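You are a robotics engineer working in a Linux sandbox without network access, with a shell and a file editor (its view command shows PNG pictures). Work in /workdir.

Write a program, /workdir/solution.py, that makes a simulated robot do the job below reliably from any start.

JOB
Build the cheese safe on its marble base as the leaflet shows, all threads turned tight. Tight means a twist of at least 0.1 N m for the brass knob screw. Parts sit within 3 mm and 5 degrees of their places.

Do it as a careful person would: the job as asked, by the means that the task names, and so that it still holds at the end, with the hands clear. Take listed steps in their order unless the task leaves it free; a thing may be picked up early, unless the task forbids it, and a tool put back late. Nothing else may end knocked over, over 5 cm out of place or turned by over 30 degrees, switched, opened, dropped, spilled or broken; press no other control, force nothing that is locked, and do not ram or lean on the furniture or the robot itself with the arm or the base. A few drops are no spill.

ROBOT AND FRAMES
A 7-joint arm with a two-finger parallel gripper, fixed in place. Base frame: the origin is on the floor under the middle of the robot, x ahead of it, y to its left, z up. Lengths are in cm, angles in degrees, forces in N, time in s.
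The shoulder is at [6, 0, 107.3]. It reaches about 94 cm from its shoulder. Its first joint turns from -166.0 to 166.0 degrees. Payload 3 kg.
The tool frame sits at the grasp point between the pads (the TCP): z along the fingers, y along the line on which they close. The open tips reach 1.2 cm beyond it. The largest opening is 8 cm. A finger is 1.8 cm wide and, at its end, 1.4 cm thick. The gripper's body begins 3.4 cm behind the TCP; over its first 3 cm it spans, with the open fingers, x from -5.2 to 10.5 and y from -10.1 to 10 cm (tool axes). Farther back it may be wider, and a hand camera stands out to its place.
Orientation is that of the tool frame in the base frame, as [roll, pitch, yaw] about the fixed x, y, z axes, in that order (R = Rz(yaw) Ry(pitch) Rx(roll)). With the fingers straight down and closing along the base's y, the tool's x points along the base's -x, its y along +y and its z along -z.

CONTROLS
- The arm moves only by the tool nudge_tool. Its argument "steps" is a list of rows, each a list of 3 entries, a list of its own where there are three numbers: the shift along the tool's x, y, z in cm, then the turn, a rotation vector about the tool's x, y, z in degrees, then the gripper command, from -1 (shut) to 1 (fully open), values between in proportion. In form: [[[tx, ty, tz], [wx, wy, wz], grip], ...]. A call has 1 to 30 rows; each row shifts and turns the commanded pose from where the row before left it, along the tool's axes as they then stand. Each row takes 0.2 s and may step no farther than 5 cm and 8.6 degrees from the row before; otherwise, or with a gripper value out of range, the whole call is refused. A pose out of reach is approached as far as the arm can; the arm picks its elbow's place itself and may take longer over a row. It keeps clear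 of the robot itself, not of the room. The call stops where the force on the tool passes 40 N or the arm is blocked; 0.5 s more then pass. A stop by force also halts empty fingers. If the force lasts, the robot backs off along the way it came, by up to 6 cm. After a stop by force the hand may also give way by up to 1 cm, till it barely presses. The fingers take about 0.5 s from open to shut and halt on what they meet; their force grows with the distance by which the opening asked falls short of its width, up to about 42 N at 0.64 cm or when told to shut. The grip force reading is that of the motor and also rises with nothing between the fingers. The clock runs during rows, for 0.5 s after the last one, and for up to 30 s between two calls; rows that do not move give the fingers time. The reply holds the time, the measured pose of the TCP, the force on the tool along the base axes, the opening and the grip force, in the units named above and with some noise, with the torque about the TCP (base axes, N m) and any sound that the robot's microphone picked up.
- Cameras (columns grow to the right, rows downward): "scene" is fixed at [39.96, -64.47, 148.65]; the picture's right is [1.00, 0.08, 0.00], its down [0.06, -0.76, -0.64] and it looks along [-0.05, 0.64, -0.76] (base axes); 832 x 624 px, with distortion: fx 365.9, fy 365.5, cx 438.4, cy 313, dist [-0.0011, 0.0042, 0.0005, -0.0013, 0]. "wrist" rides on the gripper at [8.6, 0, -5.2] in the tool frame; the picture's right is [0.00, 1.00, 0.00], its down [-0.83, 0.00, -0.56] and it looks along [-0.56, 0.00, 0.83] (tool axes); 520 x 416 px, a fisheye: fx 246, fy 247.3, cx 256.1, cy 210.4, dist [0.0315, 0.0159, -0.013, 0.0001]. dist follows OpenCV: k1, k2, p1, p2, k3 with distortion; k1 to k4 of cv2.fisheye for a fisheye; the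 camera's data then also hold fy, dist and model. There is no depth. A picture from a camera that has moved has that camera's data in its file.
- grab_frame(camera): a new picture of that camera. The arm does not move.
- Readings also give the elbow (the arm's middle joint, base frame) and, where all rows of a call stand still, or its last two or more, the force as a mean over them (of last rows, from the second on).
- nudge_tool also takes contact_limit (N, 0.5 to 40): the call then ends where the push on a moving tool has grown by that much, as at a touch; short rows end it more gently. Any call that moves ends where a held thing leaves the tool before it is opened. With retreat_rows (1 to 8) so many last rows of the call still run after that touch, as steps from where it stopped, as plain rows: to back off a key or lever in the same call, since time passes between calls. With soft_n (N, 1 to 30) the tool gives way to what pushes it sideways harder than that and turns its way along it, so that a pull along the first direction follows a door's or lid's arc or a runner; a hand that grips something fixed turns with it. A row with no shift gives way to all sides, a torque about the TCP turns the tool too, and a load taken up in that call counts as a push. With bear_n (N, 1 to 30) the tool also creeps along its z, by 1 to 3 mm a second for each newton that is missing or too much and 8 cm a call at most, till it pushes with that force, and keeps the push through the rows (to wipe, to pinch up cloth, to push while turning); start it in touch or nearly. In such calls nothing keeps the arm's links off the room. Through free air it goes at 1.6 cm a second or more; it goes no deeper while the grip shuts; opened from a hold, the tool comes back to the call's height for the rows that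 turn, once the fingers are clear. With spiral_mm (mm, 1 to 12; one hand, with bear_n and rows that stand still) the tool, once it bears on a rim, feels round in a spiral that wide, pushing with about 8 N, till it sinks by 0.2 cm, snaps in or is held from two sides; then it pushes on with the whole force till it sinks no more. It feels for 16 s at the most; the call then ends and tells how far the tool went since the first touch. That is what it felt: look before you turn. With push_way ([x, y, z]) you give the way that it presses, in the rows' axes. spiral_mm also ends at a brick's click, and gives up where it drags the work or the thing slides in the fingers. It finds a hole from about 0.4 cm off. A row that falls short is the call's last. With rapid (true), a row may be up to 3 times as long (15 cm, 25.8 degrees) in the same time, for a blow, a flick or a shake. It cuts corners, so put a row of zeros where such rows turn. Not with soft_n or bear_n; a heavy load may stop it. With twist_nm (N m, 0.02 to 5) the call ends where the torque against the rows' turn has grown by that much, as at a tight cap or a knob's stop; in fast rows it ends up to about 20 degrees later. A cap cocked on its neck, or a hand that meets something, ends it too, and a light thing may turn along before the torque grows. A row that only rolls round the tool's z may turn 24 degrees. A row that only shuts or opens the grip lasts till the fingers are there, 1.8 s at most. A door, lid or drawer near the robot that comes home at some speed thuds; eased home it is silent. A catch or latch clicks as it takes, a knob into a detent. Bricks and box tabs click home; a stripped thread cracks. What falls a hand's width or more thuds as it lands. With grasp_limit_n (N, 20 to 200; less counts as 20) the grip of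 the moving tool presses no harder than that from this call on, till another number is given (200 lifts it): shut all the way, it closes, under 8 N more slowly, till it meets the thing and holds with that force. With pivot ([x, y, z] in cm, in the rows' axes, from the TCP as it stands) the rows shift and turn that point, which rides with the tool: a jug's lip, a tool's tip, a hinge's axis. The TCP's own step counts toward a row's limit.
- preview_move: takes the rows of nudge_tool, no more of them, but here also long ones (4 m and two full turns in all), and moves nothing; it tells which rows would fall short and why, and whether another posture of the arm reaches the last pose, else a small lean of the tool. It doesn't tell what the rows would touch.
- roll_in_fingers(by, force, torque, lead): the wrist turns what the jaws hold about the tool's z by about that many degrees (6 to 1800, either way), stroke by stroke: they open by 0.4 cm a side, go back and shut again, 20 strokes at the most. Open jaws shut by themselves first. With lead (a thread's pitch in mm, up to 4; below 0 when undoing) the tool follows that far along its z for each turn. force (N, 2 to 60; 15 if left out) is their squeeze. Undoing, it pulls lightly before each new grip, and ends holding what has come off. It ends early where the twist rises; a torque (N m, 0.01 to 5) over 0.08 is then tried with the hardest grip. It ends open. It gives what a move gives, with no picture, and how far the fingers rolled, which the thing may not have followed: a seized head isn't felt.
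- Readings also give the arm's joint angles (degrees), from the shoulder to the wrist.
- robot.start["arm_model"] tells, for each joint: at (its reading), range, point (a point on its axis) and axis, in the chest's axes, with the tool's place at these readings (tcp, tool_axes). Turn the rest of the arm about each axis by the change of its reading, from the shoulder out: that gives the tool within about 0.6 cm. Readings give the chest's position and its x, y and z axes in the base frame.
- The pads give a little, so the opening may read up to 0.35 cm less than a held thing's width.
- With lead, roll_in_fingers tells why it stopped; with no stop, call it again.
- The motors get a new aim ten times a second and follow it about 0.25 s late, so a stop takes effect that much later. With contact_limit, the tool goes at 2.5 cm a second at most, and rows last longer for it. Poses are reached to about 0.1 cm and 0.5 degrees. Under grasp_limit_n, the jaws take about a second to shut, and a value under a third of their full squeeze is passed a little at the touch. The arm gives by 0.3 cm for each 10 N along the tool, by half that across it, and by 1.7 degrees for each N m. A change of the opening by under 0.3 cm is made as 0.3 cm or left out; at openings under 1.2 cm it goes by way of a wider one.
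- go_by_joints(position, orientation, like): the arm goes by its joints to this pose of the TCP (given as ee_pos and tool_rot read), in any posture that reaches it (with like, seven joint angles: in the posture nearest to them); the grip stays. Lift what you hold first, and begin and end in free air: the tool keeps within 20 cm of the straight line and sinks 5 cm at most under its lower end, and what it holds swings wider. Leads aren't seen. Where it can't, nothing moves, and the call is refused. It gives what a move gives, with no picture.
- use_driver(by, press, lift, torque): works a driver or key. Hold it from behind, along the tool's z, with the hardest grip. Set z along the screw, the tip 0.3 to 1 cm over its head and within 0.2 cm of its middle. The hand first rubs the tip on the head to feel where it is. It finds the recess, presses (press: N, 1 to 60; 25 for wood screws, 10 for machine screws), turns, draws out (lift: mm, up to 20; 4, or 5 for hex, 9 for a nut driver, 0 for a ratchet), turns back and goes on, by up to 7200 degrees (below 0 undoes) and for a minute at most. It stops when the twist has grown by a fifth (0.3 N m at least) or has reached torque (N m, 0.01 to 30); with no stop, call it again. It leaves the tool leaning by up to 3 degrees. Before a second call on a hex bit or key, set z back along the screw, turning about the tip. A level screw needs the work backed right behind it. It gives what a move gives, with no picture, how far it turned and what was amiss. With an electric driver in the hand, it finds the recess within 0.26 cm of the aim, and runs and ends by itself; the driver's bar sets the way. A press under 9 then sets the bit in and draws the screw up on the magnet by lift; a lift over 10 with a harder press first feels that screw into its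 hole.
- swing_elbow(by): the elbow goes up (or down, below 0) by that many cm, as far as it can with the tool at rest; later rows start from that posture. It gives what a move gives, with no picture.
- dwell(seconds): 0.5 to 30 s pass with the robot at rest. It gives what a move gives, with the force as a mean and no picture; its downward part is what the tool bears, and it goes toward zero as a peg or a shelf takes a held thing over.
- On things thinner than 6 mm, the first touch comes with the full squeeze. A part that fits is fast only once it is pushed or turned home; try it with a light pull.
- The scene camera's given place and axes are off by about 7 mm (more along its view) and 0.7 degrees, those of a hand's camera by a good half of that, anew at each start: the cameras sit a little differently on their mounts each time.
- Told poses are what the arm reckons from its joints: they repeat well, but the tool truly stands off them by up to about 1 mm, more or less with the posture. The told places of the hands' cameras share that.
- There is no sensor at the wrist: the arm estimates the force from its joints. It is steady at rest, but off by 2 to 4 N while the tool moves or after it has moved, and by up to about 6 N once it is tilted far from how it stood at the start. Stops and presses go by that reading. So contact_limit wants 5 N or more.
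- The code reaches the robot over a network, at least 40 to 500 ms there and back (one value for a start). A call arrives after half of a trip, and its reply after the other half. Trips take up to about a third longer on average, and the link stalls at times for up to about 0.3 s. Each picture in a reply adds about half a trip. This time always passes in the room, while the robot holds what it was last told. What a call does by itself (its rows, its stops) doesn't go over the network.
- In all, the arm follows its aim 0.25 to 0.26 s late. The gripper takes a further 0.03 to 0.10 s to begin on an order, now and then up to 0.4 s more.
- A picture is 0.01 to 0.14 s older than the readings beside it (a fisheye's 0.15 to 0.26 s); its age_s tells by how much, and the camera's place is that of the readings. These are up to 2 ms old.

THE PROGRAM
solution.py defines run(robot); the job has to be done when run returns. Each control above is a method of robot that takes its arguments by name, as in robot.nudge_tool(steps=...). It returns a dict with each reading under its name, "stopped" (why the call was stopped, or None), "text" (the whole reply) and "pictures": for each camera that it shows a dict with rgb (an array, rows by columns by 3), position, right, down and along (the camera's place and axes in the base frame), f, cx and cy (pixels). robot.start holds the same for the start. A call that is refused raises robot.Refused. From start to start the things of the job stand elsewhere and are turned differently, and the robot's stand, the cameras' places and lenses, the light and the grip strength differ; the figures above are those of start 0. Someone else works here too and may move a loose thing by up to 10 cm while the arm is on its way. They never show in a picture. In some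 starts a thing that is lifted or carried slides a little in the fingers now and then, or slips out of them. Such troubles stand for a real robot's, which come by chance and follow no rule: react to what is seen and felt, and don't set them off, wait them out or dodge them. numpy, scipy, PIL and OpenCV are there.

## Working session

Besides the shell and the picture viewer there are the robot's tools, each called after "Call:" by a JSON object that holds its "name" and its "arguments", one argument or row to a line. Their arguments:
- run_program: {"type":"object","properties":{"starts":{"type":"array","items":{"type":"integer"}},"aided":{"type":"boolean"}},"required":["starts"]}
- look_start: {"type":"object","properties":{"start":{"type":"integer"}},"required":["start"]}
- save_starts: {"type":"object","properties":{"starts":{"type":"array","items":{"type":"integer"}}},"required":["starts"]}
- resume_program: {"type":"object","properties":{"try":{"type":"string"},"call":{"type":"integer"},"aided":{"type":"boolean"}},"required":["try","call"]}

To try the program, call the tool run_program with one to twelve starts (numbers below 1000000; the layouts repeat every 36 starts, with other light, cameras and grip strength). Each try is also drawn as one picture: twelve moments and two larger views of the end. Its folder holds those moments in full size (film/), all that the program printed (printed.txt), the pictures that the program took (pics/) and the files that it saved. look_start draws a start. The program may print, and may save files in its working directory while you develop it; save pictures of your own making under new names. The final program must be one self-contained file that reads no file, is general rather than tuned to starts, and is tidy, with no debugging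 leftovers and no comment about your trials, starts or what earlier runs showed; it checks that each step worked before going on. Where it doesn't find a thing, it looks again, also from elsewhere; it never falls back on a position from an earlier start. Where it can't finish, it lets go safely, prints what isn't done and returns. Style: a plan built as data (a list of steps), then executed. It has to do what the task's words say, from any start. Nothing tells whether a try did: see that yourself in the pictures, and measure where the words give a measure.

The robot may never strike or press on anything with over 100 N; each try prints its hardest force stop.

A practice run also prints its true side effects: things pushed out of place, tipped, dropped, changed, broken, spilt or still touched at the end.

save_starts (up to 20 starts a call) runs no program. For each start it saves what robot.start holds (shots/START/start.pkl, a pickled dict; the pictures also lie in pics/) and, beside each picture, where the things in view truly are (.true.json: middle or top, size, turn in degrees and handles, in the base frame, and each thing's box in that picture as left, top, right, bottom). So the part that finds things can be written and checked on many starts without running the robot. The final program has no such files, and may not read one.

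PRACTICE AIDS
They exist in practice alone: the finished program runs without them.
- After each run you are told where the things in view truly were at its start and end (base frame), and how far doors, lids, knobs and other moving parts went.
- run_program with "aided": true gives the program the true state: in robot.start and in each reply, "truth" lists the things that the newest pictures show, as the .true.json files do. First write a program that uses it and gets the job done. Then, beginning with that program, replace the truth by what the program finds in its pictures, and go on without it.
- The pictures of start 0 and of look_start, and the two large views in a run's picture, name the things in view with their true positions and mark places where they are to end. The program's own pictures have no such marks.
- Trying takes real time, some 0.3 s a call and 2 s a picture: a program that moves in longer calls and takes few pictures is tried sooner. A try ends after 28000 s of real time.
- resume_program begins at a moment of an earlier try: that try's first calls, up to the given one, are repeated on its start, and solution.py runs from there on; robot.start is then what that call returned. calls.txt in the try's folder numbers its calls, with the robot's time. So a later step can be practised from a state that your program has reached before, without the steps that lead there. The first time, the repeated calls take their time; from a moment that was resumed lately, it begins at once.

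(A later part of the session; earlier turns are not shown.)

```bash
cd /workdir; cat src/e_tracing.py src/f_arm.py
```

```text
# ------------------------------------------------------------------------------ fallen parts

BINS, BIN_OFFSET, BIN_SIZE = (32, 56, 80), (22, 24, 44), np.float32([0.12, 0.025, 0.035])
UPSIDE_DOWN = turn(180 * unit(X + Y))
# The turns about its middle after which a part fills about the same space.
LOOKALIKES = {"post": [turn(a * Z) for a in range(0, 360, 45)], "driver": [turn(a * Z) for a in range(0, 180, 45)],
              "panel": [np.eye(3), turn(90 * Y)], "sleeve": [np.eye(3)],
              "knob": [np.eye(3), UPSIDE_DOWN] + [turn(90 * toward(a)) for a in range(0, 360, 60)],
              "roof": [np.eye(3), UPSIDE_DOWN, turn(45 * Z)]}


def colour_bins(view, on_table):
    """Each pixel's colour relative to that of the table around it, which evens out the light."""
    colours = tints(cv2.GaussianBlur(view.image, (0, 0), 0.7))
    small, weights = colours[::4, ::4], np.float32(on_table[::4, ::4, None])
    trust = weights
    for _ in range(3):
        sums = np.dstack([small * trust, trust])
        sums = cv2.GaussianBlur(sums, (0, 0), 5) + 0.02 * sums.mean((0, 1))
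        table = sums[..., :3] / (sums[..., 3:] + 1e-9)
        trust = weights / (1 + (((small - table) / BIN_SIZE) ** 2).sum(-1, keepdims=True) ** 2)
    at = (colours - cv2.resize(np.float32(table), colours.shape[1::-1])) / BIN_SIZE + BIN_OFFSET
    return np.ravel_multi_index(np.moveaxis(at.astype(int), -1, 0), BINS, mode="clip")


def palette(bins, spread):
    """How common each colour is among the given ones, with some spread in brightness."""
    counts = np.bincount(bins, minlength=np.prod(BINS)).reshape(BINS) / max(len(bins), 1)
    return ndimage.gaussian_filter(counts.astype(np.float32), (spread, 0.8, 0.8)).ravel()


def render(view, items, margin):
    """For each pixel, the distance to the nearest of the (shape, pose) items and its index; -1 for none."""
    height, width = view.image.shape[:2]
    uv = np.stack(np.meshgrid(np.arange(0.5, width, 2), np.arange(0.5, height, 2)), -1).reshape(-1, 2)
    rays, eye, far = view.rays(uv), view.camera.p, 200.0
    distances, indices = np.where(view.frames(uv), far, 0), np.full(len(uv), -1)
    for index, (shape, pose) in enumerate(items + [(view.hand, view.tool)]):
        back, offset = pose.inverse(), pose(shape.middle) - eye
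        beyond = norm(offset) ** 2 - (norm(np.ptp(shape.cloud, axis=0)) / 2 + margin) ** 2
        near = np.flatnonzero((rays @ offset > np.sqrt(max(beyond, 0))) | (beyond < 0))
        hit = far * shape.entries(back(eye), back(eye + far * rays[near]), margin)
        nearer = hit < distances[near]
        distances[near[nearer]], indices[near[nearer]] = hit[nearer], index
    return [np.kron(a.reshape(height // 2, -1), np.ones((2, 2), a.dtype))
            for a in (distances.astype(np.float32), indices.astype(np.int8))]


class Clues:
    """Where pictures show a part's colours in place of what is known to be there. The scene's first item is the table."""

    def __init__(self, views, scene, colours):
        self.views = views
        self.distances, indices = zip(*(render(view, scene, 0.2) for view in views))
        indices = np.array(indices)
        bins = np.array([colour_bins(view, index == 0) for view, index in zip(views, indices)], np.int32)
        signs = np.zeros(bins.shape, np.float32)
        for index in np.unique(indices):
            where = indices == index
            signs[where] = ((colours / (colours + palette(bins[where], 0.7) + 2e-4)) ** 2)[bins[where]]
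        self.signs = [(sign + cv2.morphologyEx(sign, cv2.MORPH_CLOSE, np.ones((7, 7)))) / 2 for sign in signs]

    def at(self, points):
        """From 0 to 1, how much the pictures speak for the part being at each point."""
        total, count = 0, 0.5
        for view, distances, signs in zip(self.views, self.distances, self.signs):
            u, v = np.clip(view.project(points) + 0.5, 0, np.array(signs.shape[::-1]) - 1).astype(int).T
            shown = np.linalg.norm(points - view.camera.p, axis=-1) < distances[v, u].T + 0.6
            total, count = total + shown * signs[v, u].T, count + shown
        return total / count

    def spots(self, low, high, thick, count):
        """The likeliest places in a box for something of that thickness."""
        ticks = [np.arange(a, b, min(thick / 2, 0.9)) for a, b in zip(low, high)]
        level = np.stack(np.meshgrid(*ticks[:2], [0.0], indexing="ij"), -1)[:, :, 0]
        score = ndimage.uniform_filter(np.stack([np.float32(self.at(level + z * Z)) for z in ticks[2]], -1), 2)
        for _ in range(count):
            at = np.unravel_index(score.argmax(), score.shape)
            spot = np.array([t[i] for t, i in zip(ticks, at)])
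            score[np.linalg.norm((level - spot)[..., :2], axis=-1) < 3] = -1
            yield spot

    def settle(self, shape, spot):
        """Breeds poses of a shape around a spot toward the one that covers the clues best."""
        rng, size = np.random.default_rng(0), np.ptp(shape.cloud, axis=0)
        points = (rng.random((20000, 3)) - 0.5) * (size + 2)
        depths = shape.depths(points + shape.middle)
        gap = min(0.9, 0.4 * size.max())
        inside, outside = points[depths > 0][:50], points[(depths < -gap / 2) & (depths > -gap)][:40]
        R = Rotation.random(1500, rng).as_matrix()
        p = spot - np.einsum("nij,nj->ni", R, rng.choice(inside, len(R)))
        for scale in np.geomspace(1, 0.12, 14):
            within, without = (self.at(points @ R.transpose(0, 2, 1) + p[:, None]) for points in (inside, outside))
            scores = within.mean(1) - 0.7 * without.mean(1)
            best = np.argsort(-scores)[:40]
            found = Pose(p[best[0]], R[best[0]]) @ Pose(-shape.middle)
            jolts = rng.normal(size=(8 * len(best), 6)) * scale * (np.arange(8 * len(best)) >= len(best))[:, None]
            p = np.tile(p[best], (8, 1)) + jolts[:, :3] * (0.15 + 0.04 * size.max())
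            R = turn(jolts[:, 3:] * 90 / (3 + size.max())) @ np.tile(R[best], (8, 1, 1))
        return scores.max(), found


def turned_about_middle(shape, pose, R):
    return pose @ Pose(shape.middle - R @ shape.middle, R)


def fit_fallen(views, kind, pose, doubt=1.0):
    """Refines the pose of a part that may lie anyhow."""
    shape = FALLEN_SHAPES[kind]
    tips = min(8.0, 40 / np.ptp(shape.cloud, axis=0).max())
    spread = doubt * np.array([0.4, 0.4, 0.4, tips, tips, 0 if kind in ROUND + ("screw",) else 6])
    fit = fit_pose(views, shape, pose, spread, pose @ Pose(shape.middle), reaches=(7, 5, 4, 3, 2, 1.5, 1.5)[-3 - round(4 * doubt):])
    dbg_fit(kind, views, shape, pose, fit, "fallen")
    return fit


def fit_lookalikes(views, kind, pose):
    """Of the poses that fill about the same space, the one whose edges fit best."""
    return max((fit_fallen(views, kind, turned_about_middle(FALLEN_SHAPES[kind], pose, R))
                for R in LOOKALIKES.get(kind, [np.eye(3), UPSIDE_DOWN])), key=lambda fit: fit.quality)

# --------------------------------------------------------------------------------------- arm

SHOULDER = np.array([6.0, 0.0, 107.3])
UPPER_ARM, FOREARM, HAND_LONG, WRIST_OFFSET, LINK_RADIUS = 32.65, 39.25, 20.7, 8.8, 5.8
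DOWN = np.diag([-1.0, 1.0, -1.0])
OPEN, TIP, FINGER_HALF = 8.0, 1.2, 0.9
HAND_BOXES = np.array([[(-2.4, -10.4, -10), (2.4, 10.4, -3.4)],      # palm
                       [(0, -1.5, -10), (10.5, 1.5, -4.8)],          # camera
                       [(-5.3, -3.0, -10), (0, 3.0, -4.5)],          # its counterpart
                       [(-3.7, -10.2, -16), (3.7, 0, -10)]])         # the lug on the flange


class Trouble(Exception):
    """A step did not go as planned."""


def azimuth(p):
    return heading(p - SHOULDER)


def around(distance, angle, z):
    """The point at that distance and azimuth from the shoulder, and at that height."""
    return SHOULDER * (1, 1, 0) + distance * toward(angle) + z * Z


def pointing(yaw, tilt=0.0):
    """Fingers down with the camera behind the given heading, then tipped toward that heading."""
    return turn(yaw * Z) @ DOWN @ turn(-tilt * Y)


def hand_yaw(R):
    return heading(-(swing(R[:, 2], -Z) @ R)[:, 0])


def tilt_of(tool):
    return angle_between(tool.R[:, 2], -Z)


def wrist_of(tool):
    """Where the wrist joint sits for a pose of the tool."""
    along = tool.R[:, 2]
    back = tool.p - HAND_LONG * along
    out = back - SHOULDER
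    return back - WRIST_OFFSET * unit(out - along * (out @ along))


def spare_reach(tool):
    return UPPER_ARM + FOREARM - norm(wrist_of(tool) - SHOULDER)


def wrist_roll(tool):
    """The hand's heading relative to the arm, unwrapped about the middle of the last joint's range."""
    return wrap(hand_yaw(tool.R) - azimuth(tool.p) - 45) + 45


def spare_roll(tool):
    return 164 - abs(wrist_roll(tool) - 45) - 0.6 * max(0.0, tilt_of(tool) - 15)


def within_reach(tool, spare=1.2):
    """The pose, drawn toward the robot as far as the arm's length asks."""
    for _ in range(3):
        tool = tool.shifted(-max(0.0, spare - spare_reach(tool)) * toward(azimuth(tool.p)))
    return tool


def finger_boxes(opening):
    inner = opening / 2
    return np.array([[(-half, a, low), (half, b, high)]
                     for half, thick, low, high in ((FINGER_HALF, 1.4, -TIP, TIP), (1.1, 2.7, -3.4, -TIP))
                     for a, b in ((inner, inner + thick), (-inner - thick, -inner))])


def hand_cloud(opening):
    hand = Shape()
    for low, high in np.concatenate([HAND_BOXES, finger_boxes(opening)]):
        hand.block(low, high)
    return hand.cloud


def room_over(tool, opening, level):
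    """How far the hand and the wrist stay over a level. The fingers' gap counts fourfold."""
    body, fingers = (tool.p[2] + (boxes * tool.R[2]).min(1).sum(1).min() - level
                     for boxes in (HAND_BOXES, finger_boxes(opening)))
    return min(body, 4 * fingers, wrist_of(tool)[2] - LINK_RADIUS - 1 - level)


def clearance(tool, opening, cloud):
    """How far the hand and the forearm stay from the points. The fingers' gap counts fourfold."""
    cloud = cloud[np.abs(cloud[:, :2] - tool.p[:2]).max(1) < 35]
    if not len(cloud):
        return 20.0
    local = tool.inverse()(cloud)

    def gap(beyond):
        return (np.linalg.norm(np.maximum(beyond, 0), axis=1) + np.minimum(beyond.max(1), 0)).min(initial=20)

    close = local[np.abs(local).max(1) < 9]
    gaps = [gap(np.maximum(low - local, local - high)) for low, high in HAND_BOXES]
    gaps += [4 * gap(np.maximum(low - close, close - high)) for low, high in finger_boxes(opening)]
    gaps.append(gap(np.c_[np.hypot(local[:, 0], local[:, 1]) - 5.3, np.abs(local[:, 2] + 18.5) - 8.7]))

    wrist = wrist_of(tool)
    span = min(norm(wrist - SHOULDER), UPPER_ARM + FOREARM)
    out = unit(wrist - SHOULDER)
    ahead = (span ** 2 + UPPER_ARM ** 2 - FOREARM ** 2) / (2 * span)
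    elbow = SHOULDER + ahead * out + np.sqrt(max(UPPER_ARM ** 2 - ahead ** 2, 0)) * unit(Z - out[2] * out)
    fork = wrist + 7.5 * unit(np.cross(wrist - elbow, tool.R[:, 2]))
    for a, b in ((wrist, elbow), (fork, elbow), (wrist, fork)):
        share = np.clip((cloud - a) @ (b - a) / norm(b - a) ** 2, 0, 1)
        gaps.append(np.linalg.norm(cloud - a - share[:, None] * (b - a), axis=1).min() - LINK_RADIUS)
    return min(gaps)


def eased(length, pace, first, last):
    """Shares of a way, in steps that grow from first to pace and shrink again to last."""
    rising, falling = [], []
    while sum(rising) + sum(falling) < length or not falling:
        up, down = min(pace, first * 1.8 ** len(rising)), min(pace, last * 1.8 ** len(falling))
        if down <= up or not falling:
            falling.append(down)
        else:
            rising.append(up)
    steps = np.array(rising + falling[::-1])
    return np.cumsum(steps) / steps.sum()


def station_of(pose):
    """A pose of the tool as numbers that can be blended: its place, its heading and its tilt."""
    yaw = hand_yaw(pose.R)
    return np.r_[pose.p, yaw, turn_of(pointing(yaw).T @ pose.R)]


def pose_at(station):
    return Pose(station[:3], pointing(station[3]) @ turn(station[4:]))


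def through(stations, pace):
    """Poses along the way through the stations, at most a pace apart, with a soft start and end."""
    legs = np.diff(stations, axis=0)
    turns = np.abs(legs[:, 3]) + np.linalg.norm(legs[:, 4:], axis=1)
    marks = np.r_[0, np.cumsum(np.maximum(np.linalg.norm(legs[:, :3], axis=1), turns * pace / 7.5) + 1e-6)]
    stops = marks[-1] * eased(marks[-1], pace, min(0.7, pace), min(0.3, pace))
    return [pose_at(station) for station in np.array([np.interp(stops, marks, c) for c in np.transpose(stations)]).T]


def straight(start, end, pace):
    a, b = station_of(start), station_of(end)
    b[3] = a[3] + wrap(b[3] - a[3])
    return through([a, b], pace)


class Arm:
    """The robot's controls in terms of poses."""

    def __init__(self, robot):
        self.robot, self.opening, self.last_view = robot, OPEN, None
        self.note(robot.start)
        self.told_mount = self.mount = self.pose.inverse() @ told_camera(robot.start["pictures"]["wrist"])

    def note(self, reply, aim=None, pressing=False):
        """Takes over a reply. The aim is the commanded pose, which the arm follows in small jumps."""
        self.pose = Pose(reply["ee_pos"],
                         Rotation.from_euler("xyz", reply["tool_rot"], degrees=True).as_matrix())
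        self.width, self.stopped = reply["width"], reply["stopped"]
        self.last_joint = reply["joint angles"][6]
        if aim is None or self.stopped:
            self.aim = self.pose
        elif pressing:
            self.aim = aim
        else:
            self.aim = Pose(self.pose.p + np.clip(aim.p - self.pose.p, -0.08, 0.08),
                            turn(np.clip(turn_of(aim.R @ self.pose.R.T), -0.33, 0.33)) @ self.pose.R)
        dbg_reply(reply)

    def follow(self, path, pressing=False, **options):
        """Goes through the poses and then rests; tells whether it got to the end."""
        poses = [self.aim] + list(path)
        poses += [poses[-1]] * 3
        for i in range(0, len(poses) - 1, 30):
            batch = poses[i:i + 31]
            steps = [a.inverse() @ b for a, b in zip(batch, batch[1:])]
            rows = [[s.p.tolist(), turn_of(s.R).tolist(), 2 * self.opening / OPEN - 1] for s in steps]
            self.note(self.robot.nudge_tool(steps=rows, **options), batch[-1], pressing)
            if "left the tool" in (self.stopped or ""):
                raise Trouble("it slipped out of the fingers")
            if self.stopped:
                return False
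        return True

    def go(self, path, **options):
        """A move that expects to meet nothing."""
        if not self.follow(path, **options):
            raise Trouble(f"the arm was stopped ({self.stopped})")

    def move(self, goal, pace=2.0):
        self.go(straight(self.aim, goal, pace))

    def creep(self, goal, limit=9.0):
        """A slow move among things that expects to meet nothing."""
        spare = min(1.2, spare_reach(self.aim), spare_reach(goal))
        self.go([within_reach(pose, spare) for pose in straight(self.aim, goal, 1.5)], contact_limit=limit)

    def feel(self, goal, limit=6.0, pace=0.2):
        """A slow straight move that ends at a touch; tells whether it got to the goal."""
        return self.follow(straight(self.aim, goal, pace), pressing=True, contact_limit=limit)

    def stations_to(self, goal):
        """The present station and the goal's, turned the way round that the last joint can go."""
        a, b = station_of(self.aim), station_of(goal)
        rolled = wrap(wrist_roll(self.aim) + self.last_joint) - self.last_joint
        b[3] = a[3] + wrist_roll(goal) + azimuth(goal.p) - rolled - azimuth(self.aim.p)
        return a, b

    def lift(self, by, limit=15.0):
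        self.creep(within_reach(self.aim.raised(by), 0.3), limit)

    def grip(self, opening):
        self.opening = float(np.clip(opening, 0, OPEN))
        self.follow([], pressing=True)

    def picture(self):
        picture = self.robot.grab_frame(camera="wrist")["pictures"]["wrist"]
        self.pose = Pose(self.pose.p, told_camera(picture).R @ self.told_mount.R.T)
        self.last_view = View(picture, self.pose, self.width, self.mount)
        return self.last_view
```

```bash
cd /workdir; cat src/g_bench.py
```

```text
# ------------------------------------------------------------------------------------- bench

CRUISE = 24.7           # the empty hand's height over the table, clear of all but the leaflet
HEADROOM, SIDEROOM = 3.0, 2.5
SURVEY = ([(48, a, 108, -8) for a in (55, 75, 95)] + [(68, a, 106, -15) for a in range(85, -16, -20)]
          + [(48, a, 108, -8) for a in (-25, -5, 15, 35)])      # distance, azimuth, height, tilt
CONTENTS = {"stand": [("post", (x, y, SEAT)) for x, y in PITS],
            "rack": [("panel", (x, y, SEAT)) for x, y in SLOTS],
            "block": [("screw", (0, -3, 3.2)), ("driver", (0, 3, 0.5))]}
SLID_ON_TABLE = grid(x=(1.5, 0.15), y=(1.5, 0.15), rz=(4.5, 1.5))


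class Thing:
    """Something on the table. One that is carried by another, or by the arm, is placed in that frame."""

    def __init__(self, kind, place=None, carrier=None):
        self.kind, self.shape, self.place, self.carrier = kind, SHAPES[kind], place, carrier
        self.lost = False       # its place is unknown
        self.fallen = False     # it may lie anyhow and on anything
        self.colours = None

    @property
    def pose(self):
        return self.carrier.pose @ self.place if self.carrier else self.place

    @pose.setter
    def pose(self, pose):
        self.place = self.carrier.pose.inverse() @ pose if self.carrier else pose

    @property
    def ground(self):
        """What stands on the table for it: its holder, or itself."""
        return self.carrier if isinstance(self.carrier, Thing) else self

    def hand_to(self, carrier):
        pose, self.carrier = self.pose, carrier
        self.pose = pose


class Bench:
    """What is known of the table, and the ways to move over it and to look at it."""

    def __init__(self, arm):
        self.arm, self.things = arm, []
        self.table_z = self.table_tint = self.table_top = None

    def all(self, kind):
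        return [thing for thing in self.things if thing.kind == kind]

    def one(self, kind):
        return self.all(kind)[0]

    def load(self, carrier):
        return [thing for thing in self.things if thing.carrier is carrier]

    def standing(self, *exempt):
        """The things whose places are known, but for what the hand holds."""
        return [thing for thing in self.things
                if thing not in exempt and thing.carrier is not self.arm and not thing.lost]

    def obstacles(self, *exempt):
        return np.vstack([thing.pose(thing.shape.cloud) for thing in self.standing(*exempt)] + [np.zeros((0, 3))])

    def from_edge(self, point):
        """How far inside the table's outline a point lies."""
        return cv2.pointPolygonTest(np.float32(self.table_top), (float(point[0]), float(point[1])), True)

    def free_spots(self, part):
        """Places on the table with room around them, the handiest first."""
        spots = spots_in_reach(50, self.table_z)
        rooms = cKDTree(self.obstacles(part)[:, :2]).query(spots[:, :2])[0]
        merits = np.array([min(room, 12, 1.5 * self.from_edge(spot)) - 0.04 * norm(spot - part.pose.p)
                           - 0.5 * max(0.0, norm(spot - SHOULDER) - 80) for spot, room in zip(spots, rooms)])
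        merits[rooms < np.abs(part.shape.cloud[:, :2]).max() * 1.42 + 1] = -99
        for _ in range(5):
            spot = spots[merits.argmax()]
            merits[np.linalg.norm(spots - spot, axis=1) < 7] -= 50
            yield spot

    # Moving

    def relief(self):
        """A function that gives the height of what stands at or beside places."""
        cloud, size = self.obstacles(), round(4 * SIDEROOM) + 1

        def cells(places):
            return tuple(np.moveaxis(np.clip(2 * places[..., :2] + 150, 0, 399).astype(int), -1, 0))

        heights = np.full((400, 400), self.table_z, np.float32)
        np.maximum.at(heights, cells(cloud), cloud[:, 2])
        heights = cv2.dilate(heights, cv2.getStructuringElement(cv2.MORPH_ELLIPSE, (size, size)))
        return lambda places: heights[cells(places)]

    def way_to(self, goal, low):
        """Stations that lead over everything to above the goal. A low way keeps a fall short."""
        arm, relief, shares = self.arm, self.relief(), np.linspace(0, 1, 40)[:, None]
        start, end = arm.stations_to(goal)
        line = start + shares * (end - start)
        least = np.r_[np.zeros(len(line) - 1), end[2]] if low else np.maximum(line[:, 2], self.table_z + CRUISE)
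        body = np.vstack([hand_cloud(arm.width)] + [held.place(held.shape.cloud) for held in self.load(arm)])
        bodies = np.array([body @ pose_at(station).R.T for station in line])
        across = unit(np.cross(Z, end[:3] - start[:3]))

        def bent(first, second):
            way = line.copy()
            way[:, :3] += 3 * shares * (1 - shares) * ((1 - shares) * first + shares * second) * across
            needed = (relief(bodies + way[:, None, :3]) + HEADROOM - bodies[..., 2]).max(1)
            way[:, 2] = ndimage.grey_closing(np.maximum(needed, least), 5)
            return way

        def risk(way):
            falls = way[:, 2] + bodies[..., 2].min(1) - self.table_z
            exposure = [1 + 0.25 * fall + 0.7 * max(0.0, 8 - self.from_edge(p)) + max(0.0, norm(p - SHOULDER) - 82)
                        for fall, p in zip(falls, way[:, :3])]
            return np.linalg.norm(np.diff(way[:, :3], axis=0, prepend=[start[:3]]), axis=1) @ exposure

        bends = range(-24, 25, 12) if self.load(arm) else [0]
        way = min((bent(first, second) for first in bends for second in bends), key=risk)
        tall = self.obstacles()
        tall = tall[tall[:, 2] > self.table_z + 10]
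        for station in way:
            station[2] += next((extra for extra in range(0, 12, 2) if clearance(
                within_reach(pose_at(station).raised(extra)), arm.width, tall) > 1.5), 12)
        stairs = np.repeat(way, 2, axis=0)
        stairs[1:-1, 2] = np.repeat(np.maximum(way[1:, 2], way[:-1, 2]), 2)
        return [start, *stairs]

    def fly(self, goal, low=False):
        """Goes over everything to above the goal, as near as the arm reaches at that height."""
        arm, loaded = self.arm, bool(self.load(self.arm))
        spare = min(1.2, max(0.3, min(spare_reach(arm.aim), spare_reach(goal))))
        path = [within_reach(pose, spare) for pose in through(self.way_to(goal, low or loaded), 2 if loaded else 3.5)]
        arm.go(path)
        if arm.aim.gap(path[-1])[0] > 0.3 or arm.aim.gap(path[-1])[1] > 1:
            arm.move(path[-1])

    def look_from(self, tool, low=False):
        self.fly(tool, low)
        return self.arm.picture()

    # Measuring

    def outline_of(self, thing):
        """The shape of a thing with all that sits in it."""
        shape = Shape().include(thing.shape, Pose())
        for part in self.load(thing):
            shape.include(part.shape, part.place)
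        if any(part.kind == "roof" for part in self.load(thing)):
            shape.rows = shape.rows[shape.rows[:, 2] > ROOF_SEAT + 1]
            shape.walls = [(z[z > KNOB_SEAT], radius[z > KNOB_SEAT], slope[z > KNOB_SEAT], *rest)
                           for z, radius, slope, *rest in shape.walls]
        return shape

    def blockers(self, thing, tool, near):
        """What may hide a thing near a point from the camera."""
        return [(other.shape, tool @ other.place if other.carrier is self.arm else other.pose)
                for other in self.things if thing not in (other, other.carrier) and not other.lost
                and (other.carrier is self.arm or norm(other.pose.p - near) < 35)]

    def fit(self, thing, views, spread, pose=None, **options):
        """Fits a thing, with all that sits in it, to the pictures."""
        shape, pose = self.outline_of(thing), pose or thing.pose
        for view in views:
            view.blockers = self.blockers(thing, view.tool, pose.p)
        fit = fit_pose(views, shape, pose, spread, **options)
        dbg_fit(thing.kind, views, shape, pose, fit)
        return fit

    def confirm(self, thing, view, doubt=0.3):
        """Whether a thing that stands on the table is about where it was; its place is refined if so."""
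        if thing.fallen:
            view.blockers = self.blockers(thing, view.tool, thing.pose.p)
            fit = fit_fallen([view], thing.kind, thing.pose, 0.15)
            return fit.quality > 0.3 or fit.count < 20
        spin = 0 if thing.kind in ROUND else 3 * doubt
        fit = self.fit(thing, [view], (doubt, doubt, 0.04, 0, 0, spin), moves=SLID_ON_TABLE,
                       enough=0.74 if doubt > 0.25 else 0.6)
        if fit.quality < 0.58 or fit.count < 20:
            return False
        thing.pose = Pose.upright([*fit.pose.p[:2], self.table_z], fit.pose.yaw)
        return True

    # Finding

    def survey(self, turned=0.0):
        """Pictures of the whole table, from high up."""
        arm, views = self.arm, []
        for distance, angle, height, tilt in SURVEY:
            angle += turned
            tool = Pose(around(distance, angle, height), pointing(angle, tilt))
            if self.table_z is None:
                start, end = arm.stations_to(tool)
                arm.go(through([start, np.r_[start[:2], end[2], start[3:]], end], 3.5))
            else:
                self.fly(tool)
            views.append(arm.picture())
        return views

    def chart(self, views, centre=None, half=None):
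        span = np.array([(-20, -65), (105, 105)]) if self.table_top is None else self.table_top
        low, high = (span.min(0), span.max(0)) if centre is None else (centre[:2] - half, centre[:2] + half)
        for view in views:
            view.camera = view.tool @ self.arm.mount
            view.blockers = [(held.shape, view.tool @ held.place) for held in self.load(self.arm)]
        return Chart(views, self.table_tint, self.table_z, low, high)

    def find(self, thing, chart, yaws=None, rough=False):
        """Looks for a thing in the chart and checks the likeliest places by their edges."""
        period, least, looks = LOOKS[thing.kind]
        if any(part.kind == "roof" for part in self.load(thing)):
            looks = [(material, ROOF_SEAT + height, *rest) for material, height, *rest in LOOKS["roof"][2]]
        distances = np.linalg.norm(chart.places - SHOULDER[:2], axis=-1)
        allowed = chart.within(self.table_top, 1.0) & (distances > 28) & (distances < 108)
        for other in self.standing(thing) if thing.lost else ():
            if other.carrier is None:
                allowed &= ~chart.within(other.pose(other.shape.cloud))
        spread = (0.5, 0.5, 1.5 * rough, 3 * (thing.kind == "leaflet"), 0, 3 * (thing.kind not in ROUND))
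        reaches = (10, 8, 6, 4, 3, 2) if rough or thing.kind == "leaflet" else (4, 3, 2, 1.5)
        found = []
        for score, pose in chart.candidates(looks, yaws or range(0, period or 1, 6), allowed, 3):
            if score > least and not (found and found[0][0] > score + 1):
                views = sorted(chart.views, key=lambda v: norm(v.camera.p - pose.p) - 99 * v.shows(pose.p[None])[0])
                fit = self.fit(thing, views[:1 if rough else 4], spread, pose, reaches=reaches,
                               moves=SLID_ON_TABLE, enough=0.74)
                if fit.quality > 0.55:
                    found.append((score + fit.quality, fit.pose))
        if found:
            thing.pose, thing.lost = max(found, key=lambda entry: entry[0])[1], False
        dbg("find", thing.kind, [(round(float(f[0]), 2), f[1].p) for f in found])
        return bool(found)

    def discover(self, kind, chart, **options):
        """Adds a thing, with what it holds, if the chart shows it."""
        thing = Thing(kind, Pose())
        group = [thing] + [Thing(part, Pose(at), thing) for part, at in CONTENTS.get(kind, [])]
        thing.lost = True
        self.things += group
        if not self.find(thing, chart, range(-150, 30, 4) if kind == "leaflet" else None, **options):
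            del self.things[-len(group):]
        return not thing.lost

    def find_again(self, thing):
        """Looks for a thing that is no longer where it was: nearby first, then everywhere."""
        dbg("find again", thing.kind)
        if thing.fallen:
            return self.trace(thing)
        was, facing = thing.pose, azimuth(thing.pose.p)
        yaws = None if thing.kind in ROUND else list(was.yaw + np.arange(-45, 46, 5))
        views = [self.look_from(Pose(was.p + 32 * Z + 9 * toward(facing + side), pointing(facing + yaw, -8)))
                 for side, yaw in ((120, 0), (0, -20), (-120, 0))]
        if not (self.find(thing, self.chart(views, was.p, 28), yaws) or
                self.find(thing, self.chart(self.survey()), yaws)):
            raise Trouble(f"the {thing.kind} was not found again")

    # Tracing a fallen part

    def scene(self, *exempt):
        """The table and what stands on it, as (shape, pose)."""
        corners = np.c_[self.table_top, np.full(len(self.table_top), self.table_z - 0.2)]
        sides = np.cross(unit(np.roll(corners, -1, 0) - corners), Z)
        table = Shape()
        table.cloud = corners
        table.solids = [(np.vstack([sides, Z, -Z]), np.r_[(sides * corners).sum(1), corners[0, 2], 3 - corners[0, 2]])]
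        return [(table, Pose())] + [(thing.shape, thing.pose) for thing in self.standing(*exempt)]

    def learn_colours(self, part, views):
        """Notes a part's colours, to know it again. Of beech, only the lit faces differ from the table."""
        scene, bins = self.scene(part) + [(FALLEN_SHAPES[part.kind], part.pose)], []
        for view in views:
            indices = render(view, scene, -0.08)[1]
            bins.append(colour_bins(view, indices == 0)[indices == len(scene) - 1])
        bins = np.sort(np.concatenate(bins))
        part.colours = palette(bins[int(0.7 * len(bins)):] if part.kind in BEECH else bins, 1.5)

    def guesses(self, part, views, low, high, count):
        """How a part may lie in a box, as (colour score, fit), the likeliest first."""
        shape, scene, found = FALLEN_SHAPES[part.kind], self.scene(part), []
        clues = Clues(views, scene, part.colours)
        thick = max(1.0, np.ptp(shape.cloud, axis=0).min())
        settled = [clues.settle(shape, spot) for spot in clues.spots(low, high, thick, count)]
        for score, pose in sorted(settled, key=lambda entry: -entry[0]):
            if len(found) < 3 and all(norm(pose(shape.middle) - fit.pose(shape.middle)) > 1.5 for _, fit in found):
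                near = sorted(views, key=lambda view: norm(view.camera.p - pose.p))[:5]
                for view in near:
                    view.blockers = scene[1:]
                found.append((score, fit_lookalikes(near, part.kind, pose)))
        dbg("guesses", part.kind, [(round(float(s), 2), round(f.quality, 2), f.pose(shape.middle)) for s, f in found])
        return sorted(found, key=lambda entry: -entry[0] - entry[1].quality)

    def views_round(self, point, low=False):
        facing = azimuth(point)
        return [self.look_from(Pose(point - 3 * toward(facing + yaw), pointing(facing + yaw)), low)
                for yaw in ((-65, 45, 155) if low else (195, 120, 45, -30, -105))]

    def examine(self, part, far_views=()):
        """Looks closely at a fallen part from all round; tells whether it is there."""
        shape = FALLEN_SHAPES[part.kind]
        middle, size = part.pose(shape.middle), np.ptp(shape.cloud, axis=0).max()
        views = self.views_round(middle + (5 + 0.3 * size) * Z, low=True) + list(far_views)
        score, fit = self.guesses(part, views, middle - size / 3 - 0.6, middle + size / 3 + 0.6, 2)[0]
        part.pose = Pose.upright(fit.pose.p, fit.pose.yaw) if fit.pose.lean < 4 else fit.pose
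        return score > 0.1 and score + fit.quality > 0.75

    def trace(self, part):
        """Finds a part however it lies: near where it was last known to be, or else anywhere on the table."""
        self.arm.grip(OPEN)
        fell = np.r_[part.pose.p[:2], self.table_z + 0.3]
        part.carrier, part.place, part.lost, part.fallen = None, Pose(fell), True, True
        views = self.views_round(fell)
        for low, high in ((fell[:2] - 22, fell[:2] + 22), (self.table_top.min(0), self.table_top.max(0))):
            for score, fit in self.guesses(part, views, [*low, fell[2]], [*high, fell[2] + 19], 7):
                if score > 0.08 and norm(fit.pose.p - SHOULDER) < 100:
                    part.place, part.lost = fit.pose, False
                    if self.examine(part, views[:5:2]):
                        return
                    part.place, part.lost = Pose(fell), True
            if len(views) == 5:
                views += self.survey()
        raise Trouble(f"the {part.kind} was not found again")

    # Calibrating

    def calibrate(self):
        """Finds the camera's true mount from views of the base, and the table's height by touch."""
        arm, base = self.arm, self.one("base")
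        facing, start, views = azimuth(base.pose.p), base.pose, []
        for yaw, tilt, ahead in ((0, 20, -12), (-80, 0, 0), (0, -25, 6), (90, 0, 0), (170, 0, 0)):
            views.append(self.look_from(Pose(start.p + ahead * toward(facing + yaw), pointing(facing + yaw, tilt))))

        def placed(x, view):
            return start.varied([*x[6:9], 0, 0, x[9]]), view.tool @ arm.told_mount.varied(x)

        def solve(x, doubt):
            sightings = [(view, base.shape, lambda x, view=view: placed(x, view)) for view in views]
            fit = fit_edges(sightings, [0.5] * 3 + [0.7] * 3 + [1, 1, doubt, 2], (4, 3, 2, 1.5, 1.5), x)
            dbg("calibration", fit.x, fit.quality, start.p)
            return fit, placed(fit.x, views[0])[0]

        marks = np.array([(x, y, SLAB) for x, y in CORNERS] + [ROD_TOP * Z])
        wide = grid(x=(2.4, 0.3), y=(2.4, 0.3), z=(2, 0.5), rz=(2, 2))
        seen = [view.project(self.fit(base, [view], (1, 1, 1, 1, 1, 2), moves=wide).pose(marks)) for view in views]

        def misses(x):
            return np.concatenate([x] + [(view.project(placed(x, view)[0](marks), placed(x, view)[1]) - uv).ravel()
                                         for view, uv in zip(views, seen)])

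        fit, pose = solve(least_squares(misses, np.zeros(10), loss="soft_l1").x, 1.5)
        if fit.quality < 0.85:
            return False
        arm.grip(0)
        on_rod = Pose(pose.p + (ROD_TOP + TIP) * Z, pointing(facing + 170))
        arm.creep(on_rod.raised(1.5))
        missed = arm.feel(on_rod.raised(-1.0), pace=0.1)
        touched = arm.pose.p[2] - ROD_TOP - TIP
        arm.move(arm.aim.raised(3))
        arm.grip(OPEN)
        if missed:
            return False
        start = pose.raised(touched - pose.p[2])
        fit, base.pose = solve(np.r_[fit.x[:6], np.zeros(4)], 0.03)
        self.table_z, arm.mount = base.pose.p[2], arm.told_mount.varied(fit.x)
        return True
```

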